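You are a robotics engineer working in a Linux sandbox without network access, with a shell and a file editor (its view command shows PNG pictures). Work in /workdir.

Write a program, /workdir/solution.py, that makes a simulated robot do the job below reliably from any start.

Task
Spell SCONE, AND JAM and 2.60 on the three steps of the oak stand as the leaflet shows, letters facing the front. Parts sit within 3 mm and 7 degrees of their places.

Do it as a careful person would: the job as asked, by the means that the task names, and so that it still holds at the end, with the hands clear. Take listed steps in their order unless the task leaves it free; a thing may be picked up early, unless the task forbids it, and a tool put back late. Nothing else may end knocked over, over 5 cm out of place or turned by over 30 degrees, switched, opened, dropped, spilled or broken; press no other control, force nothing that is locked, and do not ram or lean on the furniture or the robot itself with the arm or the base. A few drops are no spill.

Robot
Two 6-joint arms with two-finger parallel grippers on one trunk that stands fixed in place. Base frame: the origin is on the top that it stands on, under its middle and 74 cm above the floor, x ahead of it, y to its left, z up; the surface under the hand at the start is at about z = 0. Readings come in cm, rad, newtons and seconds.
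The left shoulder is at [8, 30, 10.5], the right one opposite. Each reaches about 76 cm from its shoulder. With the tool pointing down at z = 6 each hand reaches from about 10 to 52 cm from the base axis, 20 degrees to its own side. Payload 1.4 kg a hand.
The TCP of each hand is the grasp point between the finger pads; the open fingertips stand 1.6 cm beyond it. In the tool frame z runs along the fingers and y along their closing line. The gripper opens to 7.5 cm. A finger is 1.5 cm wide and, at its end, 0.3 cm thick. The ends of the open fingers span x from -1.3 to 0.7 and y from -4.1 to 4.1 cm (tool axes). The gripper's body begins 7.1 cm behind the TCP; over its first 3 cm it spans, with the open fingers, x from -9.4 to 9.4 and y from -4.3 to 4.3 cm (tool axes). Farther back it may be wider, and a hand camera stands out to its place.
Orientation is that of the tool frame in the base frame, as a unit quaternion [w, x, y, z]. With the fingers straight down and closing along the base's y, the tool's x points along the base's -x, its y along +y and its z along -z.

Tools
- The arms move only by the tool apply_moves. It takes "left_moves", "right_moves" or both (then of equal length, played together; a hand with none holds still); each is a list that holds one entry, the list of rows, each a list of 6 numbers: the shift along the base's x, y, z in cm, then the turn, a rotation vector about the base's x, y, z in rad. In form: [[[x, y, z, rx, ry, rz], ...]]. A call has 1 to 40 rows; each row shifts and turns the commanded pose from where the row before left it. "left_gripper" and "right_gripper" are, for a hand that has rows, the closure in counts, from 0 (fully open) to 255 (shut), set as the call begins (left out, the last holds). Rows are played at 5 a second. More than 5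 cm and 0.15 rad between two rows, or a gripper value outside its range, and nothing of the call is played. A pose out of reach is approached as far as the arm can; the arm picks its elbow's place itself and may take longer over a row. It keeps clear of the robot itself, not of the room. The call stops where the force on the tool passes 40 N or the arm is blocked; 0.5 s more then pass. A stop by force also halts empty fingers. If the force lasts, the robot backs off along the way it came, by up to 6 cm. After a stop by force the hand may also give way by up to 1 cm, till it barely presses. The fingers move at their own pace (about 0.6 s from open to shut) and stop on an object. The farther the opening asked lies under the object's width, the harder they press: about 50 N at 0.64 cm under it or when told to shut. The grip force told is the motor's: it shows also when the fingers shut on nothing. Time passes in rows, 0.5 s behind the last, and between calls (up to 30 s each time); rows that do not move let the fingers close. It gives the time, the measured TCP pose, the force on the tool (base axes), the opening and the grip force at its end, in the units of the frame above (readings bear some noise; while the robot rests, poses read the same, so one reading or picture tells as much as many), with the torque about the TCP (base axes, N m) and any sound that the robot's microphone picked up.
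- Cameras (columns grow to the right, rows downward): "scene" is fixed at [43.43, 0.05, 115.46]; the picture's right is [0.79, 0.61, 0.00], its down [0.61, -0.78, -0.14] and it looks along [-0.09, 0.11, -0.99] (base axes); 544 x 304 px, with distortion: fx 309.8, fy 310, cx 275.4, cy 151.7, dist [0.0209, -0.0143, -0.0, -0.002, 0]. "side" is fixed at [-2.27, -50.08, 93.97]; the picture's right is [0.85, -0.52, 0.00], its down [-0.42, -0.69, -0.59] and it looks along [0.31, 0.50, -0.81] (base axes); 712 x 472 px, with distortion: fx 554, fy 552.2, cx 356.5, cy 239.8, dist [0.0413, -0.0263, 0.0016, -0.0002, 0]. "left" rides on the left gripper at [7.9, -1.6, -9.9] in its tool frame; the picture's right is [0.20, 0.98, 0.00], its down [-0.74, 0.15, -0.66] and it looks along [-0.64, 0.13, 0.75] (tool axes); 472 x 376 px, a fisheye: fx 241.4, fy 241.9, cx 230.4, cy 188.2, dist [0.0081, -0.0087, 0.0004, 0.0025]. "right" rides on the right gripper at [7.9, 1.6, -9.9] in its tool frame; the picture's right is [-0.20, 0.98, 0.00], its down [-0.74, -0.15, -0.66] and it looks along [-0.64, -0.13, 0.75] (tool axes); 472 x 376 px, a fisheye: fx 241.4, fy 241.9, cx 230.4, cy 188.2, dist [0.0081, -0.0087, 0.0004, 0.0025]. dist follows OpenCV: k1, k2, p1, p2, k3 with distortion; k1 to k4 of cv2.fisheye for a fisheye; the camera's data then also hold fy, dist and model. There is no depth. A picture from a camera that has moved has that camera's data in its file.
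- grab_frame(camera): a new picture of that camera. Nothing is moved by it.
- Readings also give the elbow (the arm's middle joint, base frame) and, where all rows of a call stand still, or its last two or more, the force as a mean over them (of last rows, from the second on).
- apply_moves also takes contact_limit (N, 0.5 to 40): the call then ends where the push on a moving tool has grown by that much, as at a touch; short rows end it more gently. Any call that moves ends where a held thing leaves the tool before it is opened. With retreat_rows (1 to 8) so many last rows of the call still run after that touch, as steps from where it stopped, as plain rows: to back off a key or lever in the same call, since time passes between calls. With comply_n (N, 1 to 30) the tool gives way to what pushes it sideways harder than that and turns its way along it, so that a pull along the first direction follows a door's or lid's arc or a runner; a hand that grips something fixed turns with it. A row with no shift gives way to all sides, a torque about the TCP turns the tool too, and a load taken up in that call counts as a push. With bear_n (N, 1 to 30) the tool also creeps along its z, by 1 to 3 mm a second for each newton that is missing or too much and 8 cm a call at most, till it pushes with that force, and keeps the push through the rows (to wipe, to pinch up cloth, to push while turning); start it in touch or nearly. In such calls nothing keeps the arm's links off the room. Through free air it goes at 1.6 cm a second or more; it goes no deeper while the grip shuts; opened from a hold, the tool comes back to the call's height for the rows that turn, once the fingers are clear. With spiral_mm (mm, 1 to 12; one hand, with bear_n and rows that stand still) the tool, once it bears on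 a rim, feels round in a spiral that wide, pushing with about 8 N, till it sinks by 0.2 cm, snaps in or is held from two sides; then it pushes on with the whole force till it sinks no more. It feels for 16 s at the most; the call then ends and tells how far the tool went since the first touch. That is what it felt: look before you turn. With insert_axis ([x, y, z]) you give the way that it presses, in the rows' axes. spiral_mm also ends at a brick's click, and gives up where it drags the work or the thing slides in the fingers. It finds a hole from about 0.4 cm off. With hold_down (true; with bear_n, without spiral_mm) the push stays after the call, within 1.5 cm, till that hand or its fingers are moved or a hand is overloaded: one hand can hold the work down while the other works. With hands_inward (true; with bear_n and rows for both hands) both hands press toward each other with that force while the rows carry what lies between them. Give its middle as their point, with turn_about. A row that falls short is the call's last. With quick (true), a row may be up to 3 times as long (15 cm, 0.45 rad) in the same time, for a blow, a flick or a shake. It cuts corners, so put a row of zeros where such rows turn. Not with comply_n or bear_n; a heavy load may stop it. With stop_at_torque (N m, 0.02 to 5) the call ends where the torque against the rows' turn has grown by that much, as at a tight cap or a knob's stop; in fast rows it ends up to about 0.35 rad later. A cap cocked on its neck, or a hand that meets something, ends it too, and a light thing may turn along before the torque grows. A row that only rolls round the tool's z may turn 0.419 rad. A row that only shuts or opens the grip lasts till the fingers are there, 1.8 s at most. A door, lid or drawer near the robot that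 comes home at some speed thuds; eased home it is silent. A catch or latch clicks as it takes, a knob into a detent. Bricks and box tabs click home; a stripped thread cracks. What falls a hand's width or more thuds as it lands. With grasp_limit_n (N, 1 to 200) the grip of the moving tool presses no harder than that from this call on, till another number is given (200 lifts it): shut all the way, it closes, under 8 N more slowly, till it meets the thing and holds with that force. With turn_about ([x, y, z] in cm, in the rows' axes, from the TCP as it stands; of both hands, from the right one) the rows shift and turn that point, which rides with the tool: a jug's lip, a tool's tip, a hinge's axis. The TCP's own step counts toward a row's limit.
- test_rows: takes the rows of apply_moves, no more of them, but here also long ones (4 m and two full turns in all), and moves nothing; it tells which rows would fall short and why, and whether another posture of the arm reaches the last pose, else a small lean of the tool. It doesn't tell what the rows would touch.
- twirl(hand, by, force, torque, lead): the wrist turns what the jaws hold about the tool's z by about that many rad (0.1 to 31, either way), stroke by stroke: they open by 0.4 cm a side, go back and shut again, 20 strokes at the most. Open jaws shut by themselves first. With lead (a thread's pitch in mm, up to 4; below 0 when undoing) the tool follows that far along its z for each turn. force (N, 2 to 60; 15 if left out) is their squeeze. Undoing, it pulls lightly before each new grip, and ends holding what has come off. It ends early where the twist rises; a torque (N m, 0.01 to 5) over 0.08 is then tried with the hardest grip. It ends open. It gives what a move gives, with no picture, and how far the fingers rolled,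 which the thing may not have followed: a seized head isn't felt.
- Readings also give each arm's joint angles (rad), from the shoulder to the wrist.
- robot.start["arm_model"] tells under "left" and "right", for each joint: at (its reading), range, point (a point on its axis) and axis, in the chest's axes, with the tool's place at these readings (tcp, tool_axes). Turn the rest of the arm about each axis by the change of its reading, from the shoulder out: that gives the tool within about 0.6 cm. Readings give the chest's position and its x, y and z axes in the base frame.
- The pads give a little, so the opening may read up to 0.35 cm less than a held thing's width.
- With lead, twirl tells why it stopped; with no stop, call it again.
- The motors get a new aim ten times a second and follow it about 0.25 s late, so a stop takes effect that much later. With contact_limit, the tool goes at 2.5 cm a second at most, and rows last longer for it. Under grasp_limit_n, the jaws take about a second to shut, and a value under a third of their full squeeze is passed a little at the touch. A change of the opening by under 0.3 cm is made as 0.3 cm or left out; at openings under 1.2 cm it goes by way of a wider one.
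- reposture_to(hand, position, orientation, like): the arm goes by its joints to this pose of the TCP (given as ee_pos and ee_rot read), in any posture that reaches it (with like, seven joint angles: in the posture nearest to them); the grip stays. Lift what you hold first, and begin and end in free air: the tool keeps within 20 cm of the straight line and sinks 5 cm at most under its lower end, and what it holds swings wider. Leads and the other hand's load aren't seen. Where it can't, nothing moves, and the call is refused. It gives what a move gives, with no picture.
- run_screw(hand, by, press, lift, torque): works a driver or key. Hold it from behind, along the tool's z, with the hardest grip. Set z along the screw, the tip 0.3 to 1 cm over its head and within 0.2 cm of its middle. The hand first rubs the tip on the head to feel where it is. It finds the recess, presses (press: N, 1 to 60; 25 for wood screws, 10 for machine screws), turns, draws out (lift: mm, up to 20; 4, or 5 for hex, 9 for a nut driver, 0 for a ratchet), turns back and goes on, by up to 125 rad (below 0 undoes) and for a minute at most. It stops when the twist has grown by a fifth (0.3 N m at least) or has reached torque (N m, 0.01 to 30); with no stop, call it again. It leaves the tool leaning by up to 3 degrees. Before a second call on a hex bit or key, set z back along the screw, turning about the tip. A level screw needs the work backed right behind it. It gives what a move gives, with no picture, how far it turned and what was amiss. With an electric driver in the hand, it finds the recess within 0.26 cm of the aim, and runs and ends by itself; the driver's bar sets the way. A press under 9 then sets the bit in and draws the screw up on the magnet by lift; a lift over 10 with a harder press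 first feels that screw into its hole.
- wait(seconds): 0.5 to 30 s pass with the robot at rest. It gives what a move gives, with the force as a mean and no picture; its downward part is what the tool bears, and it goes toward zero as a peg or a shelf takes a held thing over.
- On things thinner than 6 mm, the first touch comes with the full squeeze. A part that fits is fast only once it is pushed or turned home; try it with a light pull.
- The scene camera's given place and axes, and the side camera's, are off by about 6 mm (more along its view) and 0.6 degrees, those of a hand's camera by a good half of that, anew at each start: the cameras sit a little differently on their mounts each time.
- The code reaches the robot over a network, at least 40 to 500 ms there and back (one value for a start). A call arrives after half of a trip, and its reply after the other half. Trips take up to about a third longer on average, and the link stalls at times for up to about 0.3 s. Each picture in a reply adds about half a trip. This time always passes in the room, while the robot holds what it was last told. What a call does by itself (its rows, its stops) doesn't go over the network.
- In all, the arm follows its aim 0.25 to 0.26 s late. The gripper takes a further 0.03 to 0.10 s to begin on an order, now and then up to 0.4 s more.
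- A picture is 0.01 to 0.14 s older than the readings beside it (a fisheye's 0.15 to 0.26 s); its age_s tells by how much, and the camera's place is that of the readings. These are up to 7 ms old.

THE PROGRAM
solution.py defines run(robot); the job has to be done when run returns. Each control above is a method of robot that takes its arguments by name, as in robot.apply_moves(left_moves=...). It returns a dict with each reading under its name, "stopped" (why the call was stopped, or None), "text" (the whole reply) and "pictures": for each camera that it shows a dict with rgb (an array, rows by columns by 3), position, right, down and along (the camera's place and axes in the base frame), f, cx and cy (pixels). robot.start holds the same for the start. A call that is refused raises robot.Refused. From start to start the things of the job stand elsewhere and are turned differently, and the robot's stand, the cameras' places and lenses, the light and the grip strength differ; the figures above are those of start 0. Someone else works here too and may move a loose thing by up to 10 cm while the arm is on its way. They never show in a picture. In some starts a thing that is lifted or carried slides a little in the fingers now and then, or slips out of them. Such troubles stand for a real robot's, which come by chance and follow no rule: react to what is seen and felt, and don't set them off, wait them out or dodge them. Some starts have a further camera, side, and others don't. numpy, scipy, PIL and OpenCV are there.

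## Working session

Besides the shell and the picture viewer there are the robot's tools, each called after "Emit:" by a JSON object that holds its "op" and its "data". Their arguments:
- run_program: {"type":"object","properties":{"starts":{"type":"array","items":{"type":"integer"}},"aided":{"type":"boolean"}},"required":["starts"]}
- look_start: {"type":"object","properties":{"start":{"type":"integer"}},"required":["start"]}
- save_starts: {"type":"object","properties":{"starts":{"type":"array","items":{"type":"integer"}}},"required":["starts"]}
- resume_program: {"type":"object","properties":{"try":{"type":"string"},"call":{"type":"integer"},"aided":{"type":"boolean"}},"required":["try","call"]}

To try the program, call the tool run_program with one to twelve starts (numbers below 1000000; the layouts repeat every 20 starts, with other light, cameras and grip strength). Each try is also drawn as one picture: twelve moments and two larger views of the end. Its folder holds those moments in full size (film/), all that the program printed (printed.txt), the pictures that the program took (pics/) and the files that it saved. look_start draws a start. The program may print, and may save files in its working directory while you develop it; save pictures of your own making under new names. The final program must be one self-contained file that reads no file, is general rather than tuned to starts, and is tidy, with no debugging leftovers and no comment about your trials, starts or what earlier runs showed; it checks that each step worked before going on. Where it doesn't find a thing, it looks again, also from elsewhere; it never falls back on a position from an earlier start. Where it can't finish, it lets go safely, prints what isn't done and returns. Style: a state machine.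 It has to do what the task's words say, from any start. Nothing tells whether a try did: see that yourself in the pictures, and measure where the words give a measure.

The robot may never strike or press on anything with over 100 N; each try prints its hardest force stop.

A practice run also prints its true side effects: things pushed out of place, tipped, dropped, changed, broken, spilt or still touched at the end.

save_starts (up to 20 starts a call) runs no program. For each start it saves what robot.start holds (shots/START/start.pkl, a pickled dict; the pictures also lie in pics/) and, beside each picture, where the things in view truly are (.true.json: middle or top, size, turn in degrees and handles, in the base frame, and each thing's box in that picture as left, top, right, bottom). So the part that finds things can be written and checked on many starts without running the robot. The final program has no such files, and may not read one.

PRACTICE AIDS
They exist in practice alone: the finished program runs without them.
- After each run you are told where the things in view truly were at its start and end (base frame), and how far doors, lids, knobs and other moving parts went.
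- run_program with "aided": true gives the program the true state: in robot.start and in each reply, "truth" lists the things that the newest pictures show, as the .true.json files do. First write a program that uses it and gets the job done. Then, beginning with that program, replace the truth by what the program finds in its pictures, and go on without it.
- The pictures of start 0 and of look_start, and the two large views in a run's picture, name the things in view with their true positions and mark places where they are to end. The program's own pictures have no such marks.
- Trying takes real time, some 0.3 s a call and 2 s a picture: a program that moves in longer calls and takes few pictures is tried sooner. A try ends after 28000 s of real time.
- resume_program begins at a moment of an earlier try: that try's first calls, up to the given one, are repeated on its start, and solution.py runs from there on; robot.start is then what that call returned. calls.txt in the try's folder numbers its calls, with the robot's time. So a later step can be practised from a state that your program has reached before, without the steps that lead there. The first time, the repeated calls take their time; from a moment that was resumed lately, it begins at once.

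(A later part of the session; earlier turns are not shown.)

```bash
cd /workdir && cat src/c_vision.py
```

```text
# --------------------------------------------------------------------------------------- vision

EDGE_NOISE = 0.6    # px
NUDGES = 1e-4 * np.vstack([np.zeros(6), np.eye(6)])


def spread(*deviations):
    return np.diag(np.square(deviations))


class Fit(namedtuple("Fit", "twist information support count")):
    """The twist that lays a wire on a picture's edges, and how many samples then lie on one."""

    @property
    def share(self):
        return self.support / (self.count + 10)


class Picture:
    def __init__(self, data):
        self.lens = data
        self.fisheye = data.get("model") == "fisheye"
        self.focal = np.array([data["f"], data.get("fy", data["f"])])
        self.centre = np.array([data["cx"], data["cy"]])
        self.dist = np.r_[data.get("dist", []), np.zeros(5)]
        self.pose = shift(*data["position"])
        axes = np.stack([data["right"], data["down"], data["along"]], 1)
        self.pose[:3, :3] = Rotation.from_matrix(axes).as_matrix()
        self.image = cv2.GaussianBlur(np.asarray(data["rgb"], np.float32), (0, 0), 0.6)

    @property
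    def eye(self):
        return self.pose[:3, 3]

    def pixels(self, points):
        x, y, z = np.moveaxis(apply(inverse(self.pose), points), -1, 0)
        k = self.dist
        if self.fisheye:
            r = np.hypot(x, y) + 1e-12
            angle = np.arctan2(r, z)
            scale = angle / r * np.polyval([k[3], k[2], k[1], k[0], 1], np.minimum(angle, 1.5) ** 2)
            u, v = x * scale, y * scale
        else:
            x, y = x / np.maximum(z, 1e-3), y / np.maximum(z, 1e-3)
            r2 = np.minimum(x * x + y * y, 2.0)
            scale = np.polyval([k[4], k[1], k[0], 1], r2)
            u = x * scale + 2 * k[2] * x * y + k[3] * (r2 + 2 * x * x)
            v = y * scale + 2 * k[3] * x * y + k[2] * (r2 + 2 * y * y)
        return np.stack([u, v], -1) * self.focal + self.centre

    def shows(self, pixels):
        size = np.array(self.image.shape[1::-1])
        inside = ((pixels > 3) & (pixels < size - 4)).all(-1)
        if self.fisheye:
            inside &= np.linalg.norm((pixels - self.centre) / self.focal, axis=-1) < 1.0
        return inside

    def sample(self, pixels, layer=None):
        """The image (or a layer of its size) at a table of pixels."""
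        pixels = np.clip(pixels, -1e4, 1e4).astype(np.float32)
        return cv2.remap(self.image if layer is None else layer, pixels[..., 0], pixels[..., 1],
                         cv2.INTER_CUBIC, borderMode=cv2.BORDER_REPLICATE)

    def visible(self, wire, solids):
        wire = wire[self.shows(self.pixels(wire[:, 0]))]
        return wire[in_sight(wire[:, 0], self.eye, solids)]

    def find_edges(self, wire, reach):
        """For each sample: its pixel, its normal, the way to the best edge and that edge's weight."""
        at = self.pixels(wire[:, 0])
        along = unit(self.pixels(wire[:, 0] + 0.02 * wire[:, 1]) - at)
        normal = along[:, ::-1] * (-1, 1)
        dark = np.sign(((self.pixels(wire[:, 0] + 0.02 * wire[:, 2]) - at) * normal).sum(1))
        dark = (dark * wire[:, 2].any(1))[:, None]
        ways = np.arange(-reach - 1, reach + 1.01, 0.5)
        across = at[:, None] + ways[:, None] * normal[:, None]
        profile = sum(self.sample(across + s * along[:, None]) for s in (-1.5, 0, 1.5)) / 3
        change = profile[:, 2:] - profile[:, :-2]
        slope = np.where(dark, -dark * change.sum(2) / 3 ** 0.5, np.linalg.norm(change, axis=2))
        before, here, after = slope[:, :-2], slope[:, 1:-1], slope[:, 2:]
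        ways = ways[2:-2]
        contrast = here / (profile[:, 2:-2].mean(2) + 40) * ((here >= before) & (here > after))
        merit = np.minimum(contrast, 0.25) * np.exp(-(ways / reach) ** 2)
        best = np.arange(len(at)), merit.argmax(1)
        bend = np.minimum(before[best] - 2 * here[best] + after[best], -1e-6)
        way = ways[best[1]] + np.clip(0.25 * (before[best] - after[best]) / bend, -0.5, 0.5)
        return at, normal, way, np.clip((contrast[best] - 0.04) / 0.12, 0, 1) * self.shows(at)

    def fit(self, wire, frame, covariance, reaches, start):
        """Move a wire onto the edges by a twist in `frame` that has the given prior covariance."""
        local, x, prior = moved(wire, inverse(frame)), np.array(start, float), inverse(covariance)
        for reach in reaches:
            _, normal, way, weight = self.find_edges(moved(local, frame @ twist(x)), reach)
            across = (self.pixels(apply(frame @ twist(x + NUDGES), local[:, 0])) * normal).sum(2)
            jacobian, step = (across[1:] - across[0]).T / NUDGES.max(), np.zeros(6)
            for _ in range(4):
                trust = weight / (1 + ((way - jacobian @ step) / (0.3 * reach)) ** 2) ** 1.5
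                pull = jacobian.T * trust / EDGE_NOISE ** 2
                step = np.linalg.solve(pull @ jacobian + prior, pull @ way - prior @ x)
            x += step
        support = weight @ np.exp(-0.5 * ((way - jacobian @ step) / 0.7) ** 2)
        return Fit(x, pull @ jacobian, support - 0.25 * x @ prior @ x, len(wire))

    def match(self, wire, frame, covariance, tries=1, reach=6):
        """The best fit of the wire from several first guesses."""
        if len(wire) < 8:
            return Fit(np.zeros(6), np.zeros((6, 6)), 0.0, len(wire))
        sparse = wire[::1 + len(wire) // 450]
        narrowing = np.round(np.geomspace(reach, 2, 5) * 2) / 2
        guesses = RANDOM.multivariate_normal(np.zeros(6), covariance, tries)
        guesses[0] = 0
        best = max((self.fit(sparse, frame, covariance, narrowing, guess) for guess in guesses),
                   key=lambda fit: fit.support)
        return self.fit(wire, frame, covariance, (2, 1.5, 1.5), best.twist)

    def colour_layer(self, name):
        """From -1 to 1: how much each pixel looks like the oak stand or like the green board."""
        red, green, blue = np.moveaxis(cv2.GaussianBlur(self.image, (0, 0), 0.8) + 4, -1, 0)
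        table = self.pixels(list(itertools.product(range(0, 14, 2), range(-20, 21, 2), [0])))
        bright = green / np.percentile(self.sample(table[None], green), 60)
        dark = np.clip((0.8 - bright) / 0.08, -1, 1)
        redness = (red - green) / (red + green)
        if name == "stand":
            return np.minimum(np.clip((redness - 0.035) / 0.03, -1, 1), dark)
        wooden = np.minimum(-dark, np.clip((0.87 - blue / green) / 0.05, -1, 1))
        return np.clip(-redness / 0.025, 0, 1) * (dark > 0) - np.maximum(wooden, 0)


def colour_probes(name):
    """Points that have a thing's colour and points that don't, in its own frame."""
    half = np.array([STAND_HALF, STAND_BACK]) if name == "stand" else MAT[:2]
    grid = np.array(list(itertools.product(np.linspace(-1, 1, 13), np.linspace(-1, 1, 7))))
    inner, outer = grid * (half - 1.2), grid[np.abs(grid).max(1) == 1] * (half + 2.0)
    off = np.c_[outer, np.zeros(len(outer))]
    if name == "stand":
        on = np.c_[inner, [max(z for front, z in STEPS if front < y) for y in inner[:, 1]]]
        on = np.vstack([on] + [[(x, y, z) for x in np.linspace(-13, 13, 7)] for y, z in
                               [(STEPS[3][0], 13), (STAND_BACK, 4), (STAND_BACK, 11),
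                                (STAND_BACK, 18)]])
    else:
        on = [(s * x, y, MAT[2]) for s in (-1, 1) for x in (17.5, 22, 27, 32, 37, 40.7)
              for y in (-13, -8.5, -4.2, 0, 4.2, 8.5, 13) if abs(x - 29) > 9 or y % 8.5]
        off = np.vstack([off, [(x + d, y, RACK_TOP) for x, y in RACKS
                               for d in (-8.7, -3.1, 3.1, 8.7)]])
    return np.vstack([on, off]), np.r_[np.full(len(on), 1 / len(on)),
                                       np.full(len(off), -0.7 / len(off))]


def colour_guesses(picture, name, count):
    """The poses on the table that best match a thing's colours."""
    points, weights = colour_probes(name)
    places = np.array(list(itertools.product(np.arange(15, 56, 1.2), np.arange(-27, 28, 1.2),
                                             [FOOT_HEIGHT[name]])))
    yaws = np.arange(-180, 180, 7.5) if name == "stand" else np.arange(-126, -53, 2.5)
    layer, guesses = picture.colour_layer(name), []
    for yaw in yaws * DEGREE:
        middle = planar(35, 0, yaw, FOOT_HEIGHT[name])
        seen = in_sight(apply(middle, points), picture.eye, [Boxes(SOLIDS[name], middle)])
        pixels = picture.pixels(places[:, None] + apply(turn("z", yaw), points[seen]))
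        scores = (picture.sample(pixels, layer) * picture.shows(pixels)) @ weights[seen]
        x, y, z = places[scores.argmax()]
        guesses.append((scores.max(), planar(x, y, yaw, z)))
    return [pose for _, pose in sorted(guesses, key=lambda guess: -guess[0])[:count]]


def locate(picture, name, others=()):
    """The pose of the stand or the board in a picture from afar, and the share of edges found."""
    def refine(pose, tries):
        wire = picture.visible(moved(WIRES[name], pose), [Boxes(SOLIDS[name], pose), *others])
        fit = picture.match(wire, pose, spread(0.006, 0.006, 0.05, 1.2, 1.2, 0.3), tries, reach=4)
        pose = pose @ twist(fit.twist)
        return planar(*pose[:2, 3], heading(pose), FOOT_HEIGHT[name]), fit.support / (fit.count + 60)

    guesses = colour_guesses(picture, name, 10 if name == "stand" else 3)
    if name == "stand":
        guesses += [pose @ turn("z", np.pi) for pose in guesses[:3]]
    found = sorted((refine(pose, 4) for pose in guesses), key=lambda result: -result[1])
    return max((refine(pose, 8) for pose, _ in found[:3]), key=lambda result: result[1])
```

```bash
cd /workdir && cut -c1-200 src/c_wglyphs.py && cat src/d_world.py src/e_plan.py
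```

```text
# --------------------------------------------------------------------------------------- glyphs

TILE_SET = "AACDEJMNNORST02456"
GLYPHS = "".join(dict.fromkeys(TILE_SET))
FACE = np.array([[(x, -TILE_THICKNESS / 2, z) for x in np.linspace(-1.4, 1.4, 17)]
                 for z in np.linspace(5.2, 1.7, 19)])
# The tiles' typeface: for each glyph, how much ink (0 to 7) there is at the points of FACE.
TYPEFACE = np.frombuffer(zlib.decompress(base64.b64decode("""
eNrNWMmW4yAMtDb4/z8ebYBEJ+np13MYH+KkgrEpVFLJz/P6IML2G2QIVADHHG0IzTmoXTHn5HqFAXUS0inaJDQHjzKJTiEk
k6Hc1ABZ14BNodMO1CE2Clh/DAUJ9IgpBhOPyQh+2BQIaJMEQP4fcl6DyCL6DUlPituhZNg/ekrADlhfXxMIxMyFRNBnGOM8
uq1e/MEWwMaFLmBRZKsHJ+UCxjVCH6QDbRMuYKxLOqCTYruEY2cgKPQH24CSzEi5GCfN9kDX5zsVrLKMIU76k8Qrj+icP8n8
Od6EoB1QHt0PoRqCzIVT29vY0ANwwA2AbwEcm7d/BeiDTQ9lCLEIaSRPMnpSCzJmRqViJL5a3lxh8HG4wyD1E4WPBaGG4QH0
FnaXBtwjvkbM8y3QdAB2lyH4HrCtox22TyPrI5DhZGefwyJkHUqqiV82RZQR0zh0WTp1R8ufhBwsdn5VAPg/APJiRG4lZNZZ
QEaJZeUKmIwNWDLFFoSRLzUKT8RppkwCI/yCxU9CxsyCi2G9ReQJPa/KIUsUrZTIBkzpEawbsGtwlEsM8NMGNGGdmsMWg2TL
KcAUtgISGTZqh/5dAKNDBZJlSs/s5WYlQ6saloEiOzq9DjBEPfG6qaVEv2tlQ4ta1uqiHCKwpUf0sqIf8eVdFEY51hF754f4
EuTI1p5I71qELTegQzqgeeoCfG0tW+iKC2BsjQoI+mW1nMgF+HbtKmaADQlAgyaydgKwANupE5QKJIMZgxSnGoihZ/hckaFa
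Gs+FWO2H7+aRlzy7Esajc4QW1kRvAP0W4G+BdkmUaFdueq2syGl7nPHtgzwZWkERLrUXWzn5i4qsF6j0C73uacbgmn+YdooJ
8lwVxeXI/jwASGVdt5nKHBYrUq1Tug0qeVBVV62kTae7VUcoY8UMgWu8XBMuJ0v0k1JGp9qFDebg7Gt8rqiDp9TgTdyHigxW
gUq5BU9DxSjjdI97EnukFrmM4kPHCEUChVNOocX1Mt9CN9IMe5jnjZiOLIw2ZWqIFyv7OWj7wme7mrVTYR2XL8woRO6uxll8
E4ZvhIzM3dVYupmzuBpl2H629Y6dgA7w3AD8EoAfACcdTqwB48Cq1v5xgOTFFbILsmnbGayFeLcnbyyNZVC6erFRWrzstJqQ
scnUlf2U2rAB+CHADcB7BL6eA0u6SDkHiZ6DON1i7062MZQ7CnF76071WwpROxy+m9liWW2jzStw0bWOL/EQKa7IB0X6Wr01
uI0w1l1J1bYBNLr2saZK8AkGl1t4Z+q5w9b+QNQOd9a2RD1cYG6kPfIwROyA9euu4DxCzCcSET5U5KenQhPUGHK9VOjNxrgA
mhcwrv7GMvrV8AjWDsa2AesI64g8N66qP71nmnPVuWhES9Y2/ZElT4uoI0FzNItCY97uYuZm4GlYxIfh8dZkLyB4vWOI03tf
COwNzdlOylxIJez82SvAWBtrBXpWQ2MEob/aaWWekpLSimtfTrOkVHesJcfq4p4W3NFUFT2EkEeVum6Vc5TpMRo809E6vHhm
gxesMosw1eyYwdhW9KWgtFzo/rXlQu8DpNZbNGJ728XnmtAonnt6dKhdrU7J3n4drfPMNwClrLmnm9C6vWIN4i4lH/hzlBYv
OinKt2wQ3topTFMDqfYhp422dzeSLd5600X56gb+AOC8KnA=
""")), np.uint8).reshape(len(GLYPHS), -1)


def pattern(ink):
    return unit(ink - ink.mean(-1, keepdims=True))


def glyph_scores(picture, pose, solids):
    """How well each glyph matches the face of a tile at this pose; None if it can't be seen."""
    probes = apply(pose, FACE[::3, ::4].reshape(-1, 3))
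    pixels = picture.pixels(probes)
    facing = unit(picture.eye - probes.mean(0)) @ -pose[:3, 1]
    if facing < 0.25 or not (picture.shows(pixels) & in_sight(probes, picture.eye, solids)).all():
        return None
    offsets = np.array(list(itertools.product(np.linspace(-0.15, 0.15, 5), [0], (-0.2, 0, 0.2))))
    faces = picture.pixels(apply(pose, FACE.reshape(-1, 3) + offsets[:, None]))
    return (pattern(-picture.sample(faces).mean(2)) @ pattern(TYPEFACE.astype(float)).T).max(0)


# ---------------------------------------------------------------------------------------- world

Tile = namedtuple("Tile", "glyph turned")       # turned: it faces its owner's back
Stop = namedtuple("Stop", "slot turned")
GOOD_SHARE = 0.42


class World:
    """Where the tiles are, and a Kalman filter over what the pictures tell of all else.

    Its state holds each arm's lasting joint errors, a passing share of them that fades as the arm
    moves on, the board's place on the table and the stand's place on the board.
    """

    LASTING = {1: slice(0, 6), -1: slice(6, 12)}
    PASSING = {1: slice(12, 18), -1: slice(18, 24)}
    PLACE = {"board": slice(24, 27), "stand": slice(27, 30)}
    PASSING_ERROR = 0.006

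    def __init__(self):
        self.state = np.zeros(30)
        self.covariance = spread(*[0.03] * 12, *[self.PASSING_ERROR] * 12, *[1.0] * 6)
        self.last_joints = {1: np.zeros(6), -1: np.zeros(6)}
        self.tiles = {}
        self.strays = []

    def put(self, name, pose, distance, angle):
        """Start a thing's place afresh; the stand's is given on the board."""
        part = self.PLACE[name]
        self.state[part] = *pose[:2, 3], heading(pose)
        self.covariance[part] = self.covariance[:, part] = 0
        self.covariance[part, part] = spread(distance, distance, angle)

    def frame(self, name, state=None):
        state = self.state if state is None else state
        board = planar(*state[self.PLACE["board"]])
        return board if name == "board" else board @ planar(*state[self.PLACE[name]], MAT[2])

    def joint_error(self, side, state=None):
        state = self.state if state is None else state
        return state[self.LASTING[side]] + state[self.PASSING[side]]

    def seat(self, slot, turned=False):
        """The pose of a tile that stands in a slot."""
        return self.frame(slot.owner) @ planar(slot.x, slot.y, np.pi * turned, slot.z)

    def over(self, stop, height, lean=0.0):
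        """The pose of a tile whose foot is so high over a slot's mouth, leaning about that."""
        return (self.seat(*stop) @ shift(z=SLOT_DEPTH[stop.slot.owner]) @ turn("x", lean)
                @ shift(z=height))

    def solids(self, without=None, grow=0.0):
        """The stand, the racks and the tiles, the latter grown by so much."""
        board = self.frame("board")
        solids = [Boxes(TILE_BOX, board @ pose, grow) for pose in self.strays]
        solids += [Boxes(ROBOT_FEET), Boxes(LEAFLET_BOX, board @ LEAFLET_ON_BOARD)]
        for name, boxes in SOLIDS.items():
            tiles = [TILE_BOX + slot[1:] + [[-grow], [grow]] for slot in self.tiles
                     if slot.owner == name and slot != without]
            solids.append(Boxes([*boxes, *tiles], self.frame(name)))
        return solids

    def wire(self, name):
        tiles = [moved(TILE_WIRE, shift(*slot[1:])) for slot in self.tiles
                 if slot.owner == name == "board"]
        return moved(np.vstack([WIRES[name], *tiles]), self.frame(name))

    def note_motion(self, side, joints):
        """Let an arm's passing error fade by the way it has gone since its last picture."""
        keep = np.ones(30)
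        keep[self.PASSING[side]] = np.exp(-0.02 - span(joints, self.last_joints[side]) / 25)
        self.state *= keep
        self.covariance *= np.outer(keep, keep)
        self.covariance += np.diag((1 - keep ** 2) * self.PASSING_ERROR ** 2)
        self.last_joints[side] = joints

    def register(self, picture, camera, name, in_the_way):
        """Learn from a thing's edges in a hand's picture; `camera` gives its pose for a state."""
        picture.pose, expected = camera(self.state), self.frame(name)
        wire = picture.visible(self.wire(name), self.solids() + in_the_way)
        if len(wire) < 40:
            return 0.0
        middle = shift(*np.median(wire[:, 0], 0))

        def seeming_twist(state):
            return untwist(inverse(middle) @ picture.pose @ inverse(camera(state))
                           @ self.frame(name, state) @ inverse(expected) @ middle)

        _, jacobian = slopes(seeming_twist, self.state)
        doubt = jacobian @ self.covariance @ jacobian.T + spread(*[3e-4] * 3, *[3e-3] * 3)
        blur = picture.focal[0] * np.trace(doubt[3:, 3:]) ** 0.5 / np.linalg.norm(
            middle[:3, 3] - picture.eye)
        fit = picture.match(wire, middle, doubt, int(min(3 + blur ** 2 / 6, 90)),
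                            np.clip(blur / 2, 5, 12))
        if fit.share < GOOD_SHARE + 0.1:
            fit = max(fit, picture.match(wire, middle, 4 * doubt, 30, 8), key=lambda f: f.support)
        note(f"   {name} n={fit.count} share={fit.share:.2f} blur={blur:.1f}", fit.twist)  # dbg
        if fit.share >= GOOD_SHARE:
            link = self.covariance @ jacobian.T
            for _ in range(3):
                self.state += link @ np.linalg.solve(doubt, fit.twist - seeming_twist(self.state))
            noise = inverse(fit.information + 1e-3 * np.eye(6)) + spread(*[1e-3] * 3, *[0.02] * 3)
            self.covariance -= link @ np.linalg.solve(doubt + noise, link.T)
            picture.pose = camera(self.state)
        return fit.share


# ------------------------------------------------------------------------------------- planning

def grip_pose(flip, tilt, depth):
    """The tool in the frame of a tile whose faces it holds, the pads so far below the top."""
    return (shift(z=TILE_HEIGHT - depth) @ turn("z", np.pi * flip) @ turn("y", -tilt) @ DOWN
            @ shift(*-PAD))


GRIP_CHOICES = np.array(list(itertools.product((0, 1), np.arange(-20, 46, 5) * DEGREE, (1.0, 1.7))))
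GRIPS = np.array([grip_pose(*choice) for choice in GRIP_CHOICES])
GRIP_COSTS = (GRIP_CHOICES[:, 1] / DEGREE - 5) ** 2 / 900 + 0.4 * (GRIP_CHOICES[:, 2] < 1.5)
TAKING_GAP, LEAVING_GAP = 2.3, 1.35
HOVER, FREE = 0.4, 0.8                      # heights of a tile's foot over a slot's mouth
PATH_MARGIN = 1.8
CLEAR_VIEW = np.array([-0.3, 0.0, 1.0])     # the way a hand's camera looks past the fingertips

# A slot leaves a tile some play, the more the less deep it is in: leaning keeps the fingers off
# the stand's back board.
TAKING_LEANS = np.array([0, 2.5, -2.5]) * DEGREE
LEAVING_LEANS = np.array([0, 2.5, -2.5, 5, -5]) * DEGREE


def let_go_height(lean):
    return -0.8 if abs(lean) > 3 * DEGREE else -1.05


def off_tile(tile, grip):
    """The tool's pose with its open fingers just above the tile that it is to take or has left."""
    return tile @ shift(z=TILE_HEIGHT - apply(grip, PAD)[2] + 0.9) @ grip


def tipped(side, tool, pivot, angle):
    """The tool tipped about a point, its fingers away from the arm's foot: this spares the wrist."""
    axis = unit(np.cross(apply(tool, -WRIST_TO_TCP) - arm_foot(side), (0, 0, 1)))
    return shift(*pivot) @ twist([*angle * axis, 0, 0, 0]) @ shift(*-pivot) @ tool


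class Space:
    """The room that one arm has. Postures are joint angles as its motors read them."""

    def __init__(self, world, side, gap, held=None, without=None, other_arm=None):
        self.world, self.side, self.error = world, side, world.joint_error(side)
        self.skin = hand_points(side, gap)
        if held is not None:
            self.skin = np.vstack([self.skin, apply(held, TILE_POINTS)])
        self.solids = world.solids(without)
        if other_arm is not None:
            self.solids.append(Boxes(arm_boxes(-side, other_arm)))

    def posture(self, tool):
        return backward(self.side, tool) - self.error

    def tool(self, posture):
        return forward(self.side, posture + self.error)[0]

    def clearance(self, postures):
        """For each posture, the least distance of arm, hand and load from anything else."""
        tool, chain = forward(self.side, postures + self.error)
        joints = [chain[0] / 2 + chain[1] / 2, *chain[1:], apply(tool, [(-4.4, 0, -12)])[:, 0]]
        links = np.concatenate([np.linspace(a, b, count, axis=1) for (a, b), count
                                in zip(itertools.pairwise(joints), (3, 8, 3, 3))], 1)
        points = np.concatenate([apply(tool, self.skin), links], 1)
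        flat = points.reshape(-1, 3)
        distance = np.min([flat[:, 2], *(solid.distance(flat) for solid in self.solids)], 0)
        distance = distance.reshape(points.shape[:2])
        distance[:, len(self.skin):] -= 3.4
        return distance.min(1)

    def judge(self, tools):
        """Joint room and clearance at a table of tool poses."""
        postures = self.posture(tools.reshape(-1, 4, 4))
        room, clearance = joint_room(postures), np.full(len(postures), -9.0)
        if (room > 0).any():
            clearance[room > 0] = self.clearance(postures[room > 0])
        return room.reshape(tools.shape[:-2]), clearance.reshape(tools.shape[:-2])

    def docking(self, stop, grips, taking):
        """What it costs to work at a slot with each grip (inf: can't be done), and the best lean."""
        leans, least = (TAKING_LEANS, 0.3) if taking else (LEAVING_LEANS, 0.0)
        tiles = np.array([[self.world.over(stop, height, lean)
                           for height in (let_go_height(lean), FREE)] for lean in leans])
        room, clearance = (v.min(2) for v in self.judge(tiles @ grips[:, None, None]))
        cost = ((np.maximum(0.16 - room, 0) / 0.1) ** 2 + 2 * np.abs(leans)
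                + 3 * np.maximum(least + 0.7 - clearance, 0) ** 2)
        lean = leans[cost.argmin(1)]
        cost[(room < 0.04) | (clearance < least)] = np.inf
        return cost.min(1), np.where(cost.min(1) < np.inf, leans[cost.argmin(1)], lean)

    def standoff(self, tool, across):
        """A pose a little above this one with more room; `across` is the slot's frame."""
        options = list(itertools.product((0, -1.5, 1.5), (0, -1.8, 1.8), (2.2, 1.0), (0, 0.1, 0.2)))
        tools = np.array([shift(*across[:3, :3] @ way) @ tipped(self.side, tool, tool[:3, 3], tilt)
                          for *way, tilt in options])
        room, clearance = self.judge(tools)
        effort = np.abs(options) @ (0.1, 0.1, 0, 2)
        merit = np.minimum(clearance, PATH_MARGIN + 0.3) + 25 * np.minimum(room, 0.08) - effort
        return tools[merit.argmax()]

    def viewpoint(self, mount, targets, distance, earlier, posture):
        """A tool pose whose camera sees most of the targets, from another side than the earlier eyes."""
        middle, count = targets.mean(0), 500
        swing = np.arctan2(*(middle - arm_foot(self.side))[1::-1])
        tools = (turn("z", swing) @ turn("y", RANDOM.uniform(-1.1, 0.2, count))
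                 @ turn("x", RANDOM.uniform(-0.8, 0.8, count))
                 @ turn("z", RANDOM.uniform(-1.9, 1.9, count)) @ DOWN)
        rays = unit(tools[:, :3, :3] @ CLEAR_VIEW)
        eyes = middle - rays * distance * RANDOM.uniform(0.9, 1.25, (count, 1))
        tools[:, :3, 3] = eyes - (tools @ mount)[:, :3, 3]
        room, clearance = self.judge(tools)
        free = (room > 0.08) & (clearance > 2.5) & (rays[:, 2] < -0.45)
        if not free.any():
            return None
        tools, eyes, rays = tools[free], eyes[free], rays[free]
        seen = [(in_sight(targets, eye, self.solids) & (unit(targets - eye) @ ray > 0.8)).mean()
                for eye, ray in zip(eyes, rays)]
        novelty = np.min([np.full(len(rays), 0.7), *(
            np.linalg.norm(rays - unit(middle - eye), axis=1) for eye in earlier)], 0)
        merit = (np.add(seen, novelty) - 0.3 * rays[:, 2]
                 - span(self.posture(tools), posture) / 200)
        return tools[merit.argmax()]

    def path(self, start, goal):
        """Postures that lead from start to goal, as low as can be found; None if there are none."""
        ends = np.array([start, goal])
        at_ends, ceiling = self.clearance(ends) - 0.25, self.tool(ends)[:, 2, 3].max() + 2.5
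        widening = 0.2      # how fast the room has to grow on leaving a tight end

        def blocked(steps):
            needed = (at_ends + widening * span(steps[:, None], ends)).min(1).clip(max=PATH_MARGIN)
            return (self.clearance(steps) < needed) | (self.tool(steps)[:, 2, 3] > ceiling)

        def grow(tree, target):
            branch = min(tree, key=lambda nodes: span(nodes[-1], target))
            steps = filled([branch[-1], target])
            bad = blocked(steps)
            tree.append(branch + [steps[max(bad.argmax() - 2, 0)] if bad.any() else target])
            return tree[-1]

        trees, target = ([[start]], [[goal]]), start
        for attempt in range(900):
            one, other = trees[::-1] if attempt % 2 else trees
            first = grow(one, target)
            second = grow(other, first[-1])
            if second[-1] is first[-1]:
                nodes = first + second[-2::-1]
                steps = filled(nodes[::-1] if attempt % 2 else nodes)
                note("   path", attempt)  # dbg
                return straightened(steps, blocked) if attempt else steps
            if attempt > 150:
                ceiling, widening = min(ceiling + 0.1, 40.0), widening * 0.996
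            target = self.stray(start, goal, ceiling)
        return None

    def stray(self, start, goal, ceiling):
        """A random posture near the way between two others."""
        share, reach = RANDOM.uniform(-0.2, 1.2, 2).clip(0, 1), RANDOM.uniform(0.2, 1)
        between = start + np.repeat(share, (5, 1)) * (goal - start)
        tool = self.tool(between + 0.25 * reach * RANDOM.normal(size=6))
        tool[:2, 3] += 10 * reach * RANDOM.normal(size=2)
        tool[2, 3] = RANDOM.uniform(min(tool[2, 3], ceiling - 3), ceiling)
        return self.posture(tool).clip(JOINT_MIN + 0.06, JOINT_MAX - 0.06)

    def paced(self, steps):
        """One posture for each row along a path: the less room, the shorter the rows."""
        tools = self.tool(steps)
        sizes = np.array([row_size(step_between(a, b)) for a, b in itertools.pairwise(tools)])
        speeds = np.clip(0.9 * self.clearance(steps[1:]), 0.8, 3.5)
        return spaced(steps, sizes / speeds)[1:]


def spaced(steps, lengths):
    """Postures along a path, about one unit of the given lengths apart."""
    marks = np.r_[0, np.cumsum(lengths + 1e-9)]
    ticks = np.linspace(0, marks[-1], 2 + int(marks[-1]))
    return np.stack([np.interp(ticks, marks, joint) for joint in np.transpose(steps)], 1)


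def filled(nodes):
    nodes = np.array(nodes)
    return spaced(nodes, span(nodes[1:], nodes[:-1]) / 1.2)


def straightened(steps, blocked):
    """Shorten a path by straightening some of the joints' courses over random stretches."""
    for _ in range(90):
        i, j = sorted(RANDOM.integers(-2, len(steps) + 2, size=2).clip(0, len(steps) - 1))
        straight = np.linspace(steps[i], steps[j], j - i + 1)
        trial = np.where(RANDOM.random(6) < RANDOM.uniform(0.3, 1.3), straight, steps[i:j + 1])
        if span(trial, steps[i:j + 1]).max() > 0.3 and not blocked(trial).any():
            steps = filled([*steps[:i], *trial, *steps[j + 1:]])
    return steps


Transfer = namedtuple("Transfer", "cost side grip source target")


class Router:
    """Finds the arms, grips and spare slots by which a tile gets to its goal."""

    RELAY_COST = 5.0

    def __init__(self, world, goal, glyph, vacated=None, barred=()):
        self.world, self.goal, self.barred = world, Stop(goal, False), barred
        self.spare = [Stop(slot, turned) for slot in itertools.chain(RACK_SLOTS, *STEP_SLOTS)
                      for turned in (False, True)
                      if (slot not in world.tiles or slot == vacated) and GOALS.get(slot) != glyph]
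        self.spaces = {(side, gap): Space(world, side, gap, without=vacated)
                       for side in SIDES for gap in (TAKING_GAP, LEAVING_GAP)}

    def costs(self, stop, gap, sides=SIDES, grips=GRIPS):
        """A table of arms by grips for taking or leaving a tile at a stop."""
        return np.array([self.spaces[side, gap].docking(stop, grips, gap == TAKING_GAP)[0]
                         + 2.0 * self.barred.count((side, stop)) for side in sides])

    def onward_costs(self):
        """The costs of leaving the tile at each spare stop and of getting it on from there."""
        take, leave = (np.array([self.costs(stop, gap) for stop in self.spare])
                       for gap in (TAKING_GAP, LEAVING_GAP))
        onward = np.full(len(self.spare), np.inf)
        direct = self.costs(self.goal, LEAVING_GAP)
        for _ in range(2):
            best = np.minimum(direct, (leave + onward[:, None, None]).min(0))
            onward = (take + best + GRIP_COSTS).min((1, 2)) + self.RELAY_COST
        return leave, onward

    def from_slot(self, source, relays):
        """The best next transfer for the tile that stands at `source`."""
        targets, leave = [self.goal], self.costs(self.goal, LEAVING_GAP)[None]
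        if relays:
            spare_leave, onward = self.onward_costs()
            onward[[stop == source for stop in self.spare]] = np.inf
            targets += self.spare
            leave = np.vstack([leave, spare_leave + onward[:, None, None]])
        total = self.costs(source, TAKING_GAP) + GRIP_COSTS + leave
        target, side, grip = np.unravel_index(total.argmin(), total.shape)
        return Transfer(total.min(), SIDES[side], GRIPS[grip], source, targets[target])

    def from_hand(self, side, held):
        """The best stop for the tile that a hand holds; None if there is none."""
        costs = [self.costs(self.goal, LEAVING_GAP, [side], inverse(held)[None]).item()]
        if costs[0] > self.RELAY_COST:
            costs += [self.costs(stop, LEAVING_GAP, [side], inverse(held)[None]).item() + onward
                      for stop, onward in zip(self.spare, self.onward_costs()[1])]
        return [self.goal, *self.spare][np.argmin(costs)] if min(costs) < np.inf else None
```

```bash
cd /workdir && cat src/f_arm.py src/g_job.py
```

```text
# ------------------------------------------------------------------------------------------ arm

class Setback(Exception):
    """A step that didn't work out."""


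TILE_HEAD = shift(z=TILE_HEIGHT - 1.0)
REST = np.zeros((2, 6))


def between_pads(pose):
    """A tile's pose in tool axes, laid into the plane midway between the fingers."""
    across, along = np.array([0, np.sign(pose[1, 1]), 0]), unit(pose[:3, 0] * (1, 0, 1))
    pose = shift(*pose[:3, 3] * (1, 0, 1))
    pose[:3, :3] = np.stack([along, across, np.cross(along, across)], 1)
    return pose


class Arm:
    def __init__(self, robot, world, name):
        self.robot, self.world, self.name = robot, world, name
        self.side = 1 if name == "left" else -1
        self.other, self.parked = None, False
        self.held = None        # the pose of the tile in the hand, in tool axes
        self.read(robot.start)
        picture = Picture(robot.start["pictures"][name])
        self.given_mount = inverse(self.read_tool) @ picture.pose
        self.mount = self.given_mount
        self.calibrate_mount(picture)

    def read(self, reply):
        w, x, y, z = reply[f"{self.name}_ee_rot"]
        self.read_tool = shift(*reply[f"{self.name}_ee_pos"])
        self.read_tool[:3, :3] = Rotation.from_quat((x, y, z, w)).as_matrix()
        self.gap = reply[f"{self.name}_finger_gap"]
        self.force = np.array(reply[f"{self.name}_force"], float)

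    def calibrate_mount(self, picture):
        """Find how the camera sits on the hand from the fingers' outline."""
        picture.pose = self.given_mount
        fit = picture.match(finger_wire(self.gap), np.eye(4),
                            spread(0.004, 0.004, 0.004, 0.3, 0.25, 0.3), tries=20)
        note(f"{self.name} mount {fit.share:.2f}", fit.twist)  # dbg
        if fit.share > GOOD_SHARE:
            self.mount = inverse(twist(fit.twist)) @ self.given_mount

    @property
    def joints(self):
        return backward(self.side, self.read_tool)

    @property
    def tool(self):
        """Where the tool truly is."""
        return forward(self.side, self.joints + self.world.joint_error(self.side))[0]

    def space(self, gap=None, loaded=True, without=None):
        return Space(self.world, self.side, self.gap if gap is None else gap,
                     self.held if loaded else None, without, self.other.joints)

    def play(self, rows, gap=None, **options):
        """Play rows and come to rest; the reason why they were cut short, if any."""
        if gap is not None:
            options[f"{self.name}_gripper"] = int(np.interp(gap, (0, 0.83, 1.6, 3.7, FULL_GAP),
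                                                            (255, 224, 200, 128, 0)))
        self.parked = False
        self.last_rows = np.reshape(rows, (-1, 6))
        rows = np.vstack([self.last_rows, REST])
        for part in np.array_split(rows, -(-len(rows) // 40)):
            reply = self.robot.apply_moves(**{f"{self.name}_moves": [part.tolist()]}, **options)
            self.read(reply)
            note(f"  > {len(part)} rows t={reply['clock']} gap={self.gap} F={self.force} {options or ''} {reply['stopped'] or ''}", self.tool[:3, 3])  # dbg
            if reply["stopped"]:
                return reply["stopped"]
        return None

    def retrace(self):
        """Take back the last move, and with it the strain of whatever it pressed on."""
        self.play(-self.last_rows[::-1])

    def rows_through(self, postures):
        tools = [self.read_tool, *forward(self.side, postures)[0]]
        return np.array([step_between(a, b) for a, b in itertools.pairwise(tools)])

    def eased(self, tool):
        """The posture for a pose; at the end of its reach the hand tips a little about its load."""
        pivot = apply(tool, PAD) if self.held is None else (tool @ self.held)[:3, 3]
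        tools = np.array([tipped(self.side, tool, pivot, tilt) for tilt in np.arange(0, 0.13, 0.005)])
        postures = backward(self.side, tools) - self.world.joint_error(self.side)
        fine = joint_room(postures) > 0.012
        if not fine.any():
            raise Setback("a pose is out of reach")
        if fine.argmax(): note("   eased", fine.argmax() * 0.005)  # dbg
        return postures[fine.argmax()]

    def glide(self, *tools, pace=0.7, pause=0, **options):
        """Go straight from one pose to the next, after a pause of so many rows."""
        nodes = [self.joints, *map(self.eased, tools)]
        steps = [nodes[0]] * pause
        for a, b in itertools.pairwise(nodes):
            size = row_size(step_between(*forward(self.side, [a, b])[0]))
            steps += list(np.linspace(a, b, 2 + int(size / pace))[1:])
        stopped = self.play(self.rows_through(steps), **options)
        if stopped and "contact_limit" not in options:
            raise Setback(f"the hand was stopped: {stopped}")

    def travel(self, tool, gap=None):
        """Go to a pose by a path that keeps clear of everything."""
        space = self.space(max(self.gap, gap or 0))
        nodes = space.path(self.joints, self.eased(tool))
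        if nodes is None:
            raise Setback("no free path")
        stopped = self.play(self.rows_through(space.paced(nodes)), gap)
        if stopped:
            raise Setback(f"the hand was stopped on its way: {stopped}")

    def in_the_way(self):
        """What rides along and hides things from the hand's camera."""
        solids = [Boxes(hand_boxes(self.gap), self.tool, 0.12)]
        if self.held is not None:
            solids.append(Boxes(TILE_BOX, self.tool @ self.held, 0.15))
        return solids

    def camera(self, state):
        error = self.world.joint_error(self.side, state)
        return forward(self.side, self.joints + error)[0] @ self.mount

    def snap(self):
        reply = self.robot.grab_frame(camera=self.name)
        picture = Picture(reply["pictures"][self.name])
        picture.truth = reply.get("truth")  # dbg
        self.read_tool = picture.pose @ inverse(self.given_mount)
        self.world.note_motion(self.side, self.joints)
        picture.pose = self.camera(self.world.state)
        return picture

    def register(self, picture, name):
        return self.world.register(picture, self.camera, name, self.in_the_way()) >= GOOD_SHARE

    def look(self, name):
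        """Take a picture and learn from it how the hand lies to the stand or the board."""
        for _ in range(2):
            picture = self.snap()
            found = self.register(picture, name)
            keep(name, picture, self)  # dbg
            if found:
                return picture
            self.play([])
        raise Setback(f"the {name} isn't where it was")

    def match_tile(self, picture, pose, doubt, far_doubt, without=None):
        """Fit a tile that is expected at `pose` but may have shifted; its pose and the fit."""
        solids = [Boxes(TILE_BOX, pose, -0.14), *self.world.solids(without), self.in_the_way()[0]]
        wire = picture.visible(moved(FINE_TILE_WIRE, pose), solids)
        near = picture.match(wire, pose @ TILE_HEAD, doubt, 2, reach=3)
        far = picture.match(wire, pose @ TILE_HEAD, far_doubt, 20, reach=5)
        fit = far if far.support > near.support + 7 else near
        note(f"   tile n={fit.count} near={near.support:.0f} far={far.support:.0f}", near.twist, far.twist, "SHIFTED" * (fit is far))  # dbg
        return pose @ TILE_HEAD @ twist(fit.twist) @ inverse(TILE_HEAD), fit

    @property
    def gripping(self):
        return abs(self.gap - TILE_THICKNESS) < 0.35

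    def watch_load(self, picture):
        """Measure how the tile sits between the fingers, where it may have slid."""
        pose, fit = self.match_tile(picture, self.tool @ self.held,
                                    spread(0.004, 0.008, 0.005, 0.05, 0.03, 0.05),
                                    spread(0.005, 0.12, 0.005, 0.25, 0.03, 0.4))
        pose = inverse(self.tool) @ pose
        if np.abs(pose - self.held).max() > 0.2:
            self.held = pose

    def park(self):
        if self.parked:
            return
        swing = self.side * 60 * DEGREE
        self.travel(planar(*arm_foot(self.side)[:2], swing, 22.0) @ shift(x=26.0)
                    @ turn("y", -20 * DEGREE) @ DOWN)
        self.parked = True


# ------------------------------------------------------------------------------------------ job

# Where a hand looks at its half of the board from: out from the middle, back, height, turn, tilt.
VIEWPOINTS = [(22, -9, 21, -35, 15), (25, -6, 22, -10, 22), (28, -11, 20, 0, 15),
              (33, -6, 20, 15, 20), (29, -3, 22, 0, 25), (20, -4, 23, -25, 30)]
TRIAL_OFFSETS = [(0, 0), (0, 0), (0, 0.15), (0, -0.15), (0.2, 0), (-0.2, 0), (0.2, 0.15),
                 (-0.2, -0.15), (0.2, -0.15), (-0.2, 0.15)]
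IN_SLOT, ASKEW = spread(0.01, 0.005, 0.01, 0.07, 0.07, 0.04), spread(0.05, 0.06, 0.02, 0.25, 0.25, 0.4)


class Job:
    """The state machine: each state is a method that returns the next one."""

    def __init__(self, robot):
        self.robot, self.world = robot, World()
        left, right = Arm(robot, self.world, "left"), Arm(robot, self.world, "right")
        left.other, right.other = right, left
        self.arms = {1: left, -1: right}
        self.goal = self.transfer = self.glyph = None

    @property
    def arm(self):
        return self.arms[self.transfer.side]

    def run(self):
        state = self.locate
        while state:
            note("STATE", state.__name__)  # dbg
            try:
                state = state()
            except Setback as setback:
                note("SETBACK", setback)  # dbg
                for name in ("left", "right", "scene"):  # dbg
                    keep(name, Picture(self.robot.grab_frame(camera=name)["pictures"][name]))  # dbg
                if state in (self.take, self.carry, self.insert) and self.arm.held is not None and not self.arm.gripping:  # dbg
                    note("LOST", self.glyph, self.arm.tool[:3, 3]); self.arm.held = None; del GOALS[self.goal]; state = self.choose  # dbg
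                    self.arm.glide(shift(z=3) @ self.arm.tool)  # dbg
                    continue  # dbg
                return

    def locate(self):
        picture = Picture(self.robot.grab_frame(camera="scene")["pictures"]["scene"])
        stand, stand_share = locate(picture, "stand")
        board, board_share = locate(picture, "board", [Boxes(STAND_BOXES, stand)])
        note("coarse", stand_share, board_share)  # dbg
        self.world.put("board", board, 1.2, 0.012)
        self.world.put("stand", inverse(board) @ stand, 0.3, 0.008)
        self.world.tiles = {slot: Tile(None, False) for slot in RACK_SLOTS}
        return self.survey

    def survey(self):
        """Read the tiles in the racks with the hands' cameras."""
        world, readings = self.world, {slot: [] for slot in RACK_SLOTS}
        for arm in self.arms.values():
            mine = [slot for slot in RACK_SLOTS if slot.x * arm.side < 0]
            looks = 0
            for out, back, height, swing, tilt in VIEWPOINTS:
                place = planar(-arm.side * out, back, (90 + arm.side * swing) * DEGREE, height)
                try:
                    arm.travel(world.frame("board") @ place @ turn("y", -tilt * DEGREE) @ DOWN,
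                               TAKING_GAP)
                    picture = arm.look("board")
                except Setback as setback:
                    note("survey:", setback)  # dbg
                    continue
                looks += 1
                keep("survey", picture, arm)  # dbg
                for slot in mine:
                    scores = glyph_scores(picture, world.seat(slot),
                                          world.solids(slot) + arm.in_the_way())
                    if scores is not None and scores.max() > 0.85:
                        readings[slot].append(scores)
                arm.register(picture, "stand")
                if looks > 1 and all(readings[slot] for slot in mine):
                    break
            arm.park()
        slots = [slot for slot in RACK_SLOTS if readings[slot]]
        scores = np.array([np.mean(readings[slot], 0) for slot in slots])
        scores = scores[:, [GLYPHS.index(glyph) for glyph in TILE_SET]]
        for row, column in zip(*linear_sum_assignment(scores, maximize=True)):
            world.tiles[slots[row]] = Tile(TILE_SET[column], False)
        note("read", "".join(tile.glyph or "?" for tile in world.tiles.values()), scores.max(1))  # dbg
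        return self.choose

    def in_place(self, slot):
        return slot in GOALS and self.world.tiles.get(slot) == Tile(GOALS[slot], False)

    def choose(self):
        """Settle which tile goes next, and how."""
        self.goal = next((slot for slot in GOALS if not self.in_place(slot)), None)
        if self.goal is None:
            return self.finish
        self.glyph = GOALS[self.goal]
        sources = [Stop(slot, tile.turned) for slot, tile in self.world.tiles.items()
                   if tile.glyph == self.glyph and not self.in_place(slot)]
        for relays in (False, True):
            self.transfer = min((Router(self.world, self.goal, self.glyph, source.slot)
                                 .from_slot(source, relays) for source in sources),
                                key=lambda transfer: transfer.cost)
            if self.transfer.cost < Router.RELAY_COST:
                break
        t = self.transfer  # dbg
        note(f"===== {self.glyph} cost {t.cost:.2f} side {t.side} grip {np.flatnonzero((GRIPS == t.grip).all((1, 2)))} {tuple(t.source.slot)} {t.source.turned} -> {tuple(t.target.slot)} {t.target.turned}")  # dbg
        return self.take

    def take(self):
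        """Take the tile out of its slot by its faces."""
        arm, world, grip, source = self.arm, self.world, self.transfer.grip, self.transfer.source
        arm.other.park()
        lean = arm.space(TAKING_GAP, without=source.slot).docking(source, grip[None], True)[1][0]
        depth = SLOT_DEPTH[source.slot.owner]
        above = off_tile(world.over(source, -depth, lean), grip)
        arm.travel(arm.space(TAKING_GAP).standoff(above, world.seat(*source)), TAKING_GAP)
        picture = arm.look(source.slot.owner)
        seen, fit = arm.match_tile(picture, world.seat(*source), IN_SLOT, ASKEW, source.slot)
        tile = world.over(source, -depth, lean)
        arm.glide(off_tile(tile, grip), tile @ grip)
        note("   off", untwist(inverse(tile @ grip) @ arm.tool))  # dbg
        arm.play(REST[:1], gap=0)
        if not arm.gripping:
            raise Setback("the fingers missed the tile")
        del world.tiles[source.slot]
        arm.held = inverse(grip)
        arm.look(source.slot.owner)
        arm.held = between_pads(inverse(arm.tool) @ world.seat(*source))
        note("   held", untwist(grip @ arm.held))  # dbg
        lifted = shift(z=depth + FREE) @ arm.tool
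        arm.glide(lifted, arm.space().standoff(lifted, world.seat(*source)))
        return self.carry

    def hand_at(self, height, aside=(0, 0)):
        tile = self.world.over(self.transfer.target, height, self.lean) @ shift(*aside)
        return tile @ inverse(self.arm.held)

    def miss(self):
        """Where the held tile's foot is, seen from the mouth of the slot that it is to go into."""
        mouth = self.world.over(self.transfer.target, 0, self.lean)
        return (inverse(mouth) @ self.arm.tool @ self.arm.held)[:3, 3]

    def watch(self):
        if not self.arm.gripping:
            raise Setback("the tile has slipped out")
        self.arm.watch_load(self.arm.look(self.transfer.target.slot.owner))

    def carry(self):
        """Bring the tile close to its slot."""
        arm, target = self.arm, self.transfer.target
        space = arm.space(LEAVING_GAP, loaded=False)
        self.lean = space.docking(target, inverse(arm.held)[None], False)[1][0]
        note("   lean", self.lean)  # dbg
        arm.travel(arm.space().standoff(self.hand_at(FREE), self.world.seat(*target)))
        self.watch()
        return self.insert

    def insert(self):
        """Line the tile up over the slot by sight and ease it in; feel around if it won't go."""
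        arm = self.arm
        arm.glide(self.hand_at(FREE), self.hand_at(HOVER))
        for aside in TRIAL_OFFSETS:
            self.watch()
            note("   MISS", self.miss(), aside)  # dbg
            if np.abs(self.miss()[:2] - aside).max() > 0.25:
                arm.glide(self.hand_at(HOVER, aside))
                self.watch()
                note("   MISS", self.miss(), aside)  # dbg
            arm.glide(self.hand_at(HOVER - 0.1, aside), self.hand_at(-0.55, aside), pace=0.2)
            note("   DOWN", self.miss(), arm.force)  # dbg
            if self.miss()[2] < -0.33:
                return self.release
            arm.retrace()
        raise Setback("the tile won't go into its slot")

    def release(self):
        arm, world, target = self.arm, self.world, self.transfer.target
        arm.glide(self.hand_at(let_go_height(self.lean), self.miss()[:2] / 2), pace=0.25)
        note("   SEAT", self.miss(), arm.force)  # dbg
        above = off_tile(arm.tool @ arm.held, inverse(arm.held))
        arm.held = None
        world.tiles[target.slot] = Tile(self.glyph, target.turned)
        arm.glide(above, arm.space(LEAVING_GAP).standoff(above, world.seat(*target)),
                  pause=4, gap=LEAVING_GAP)
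        picture = arm.look(target.slot.owner)
        arm.match_tile(picture, world.seat(*target), IN_SLOT, ASKEW, target.slot)
        return self.choose

    def finish(self):
        for arm in self.arms.values():
            arm.park()


def run(robot):
    guarded(lambda r: Job(r).run(), robot)  # dbg
    return  # dbg
    Job(robot).run()
```

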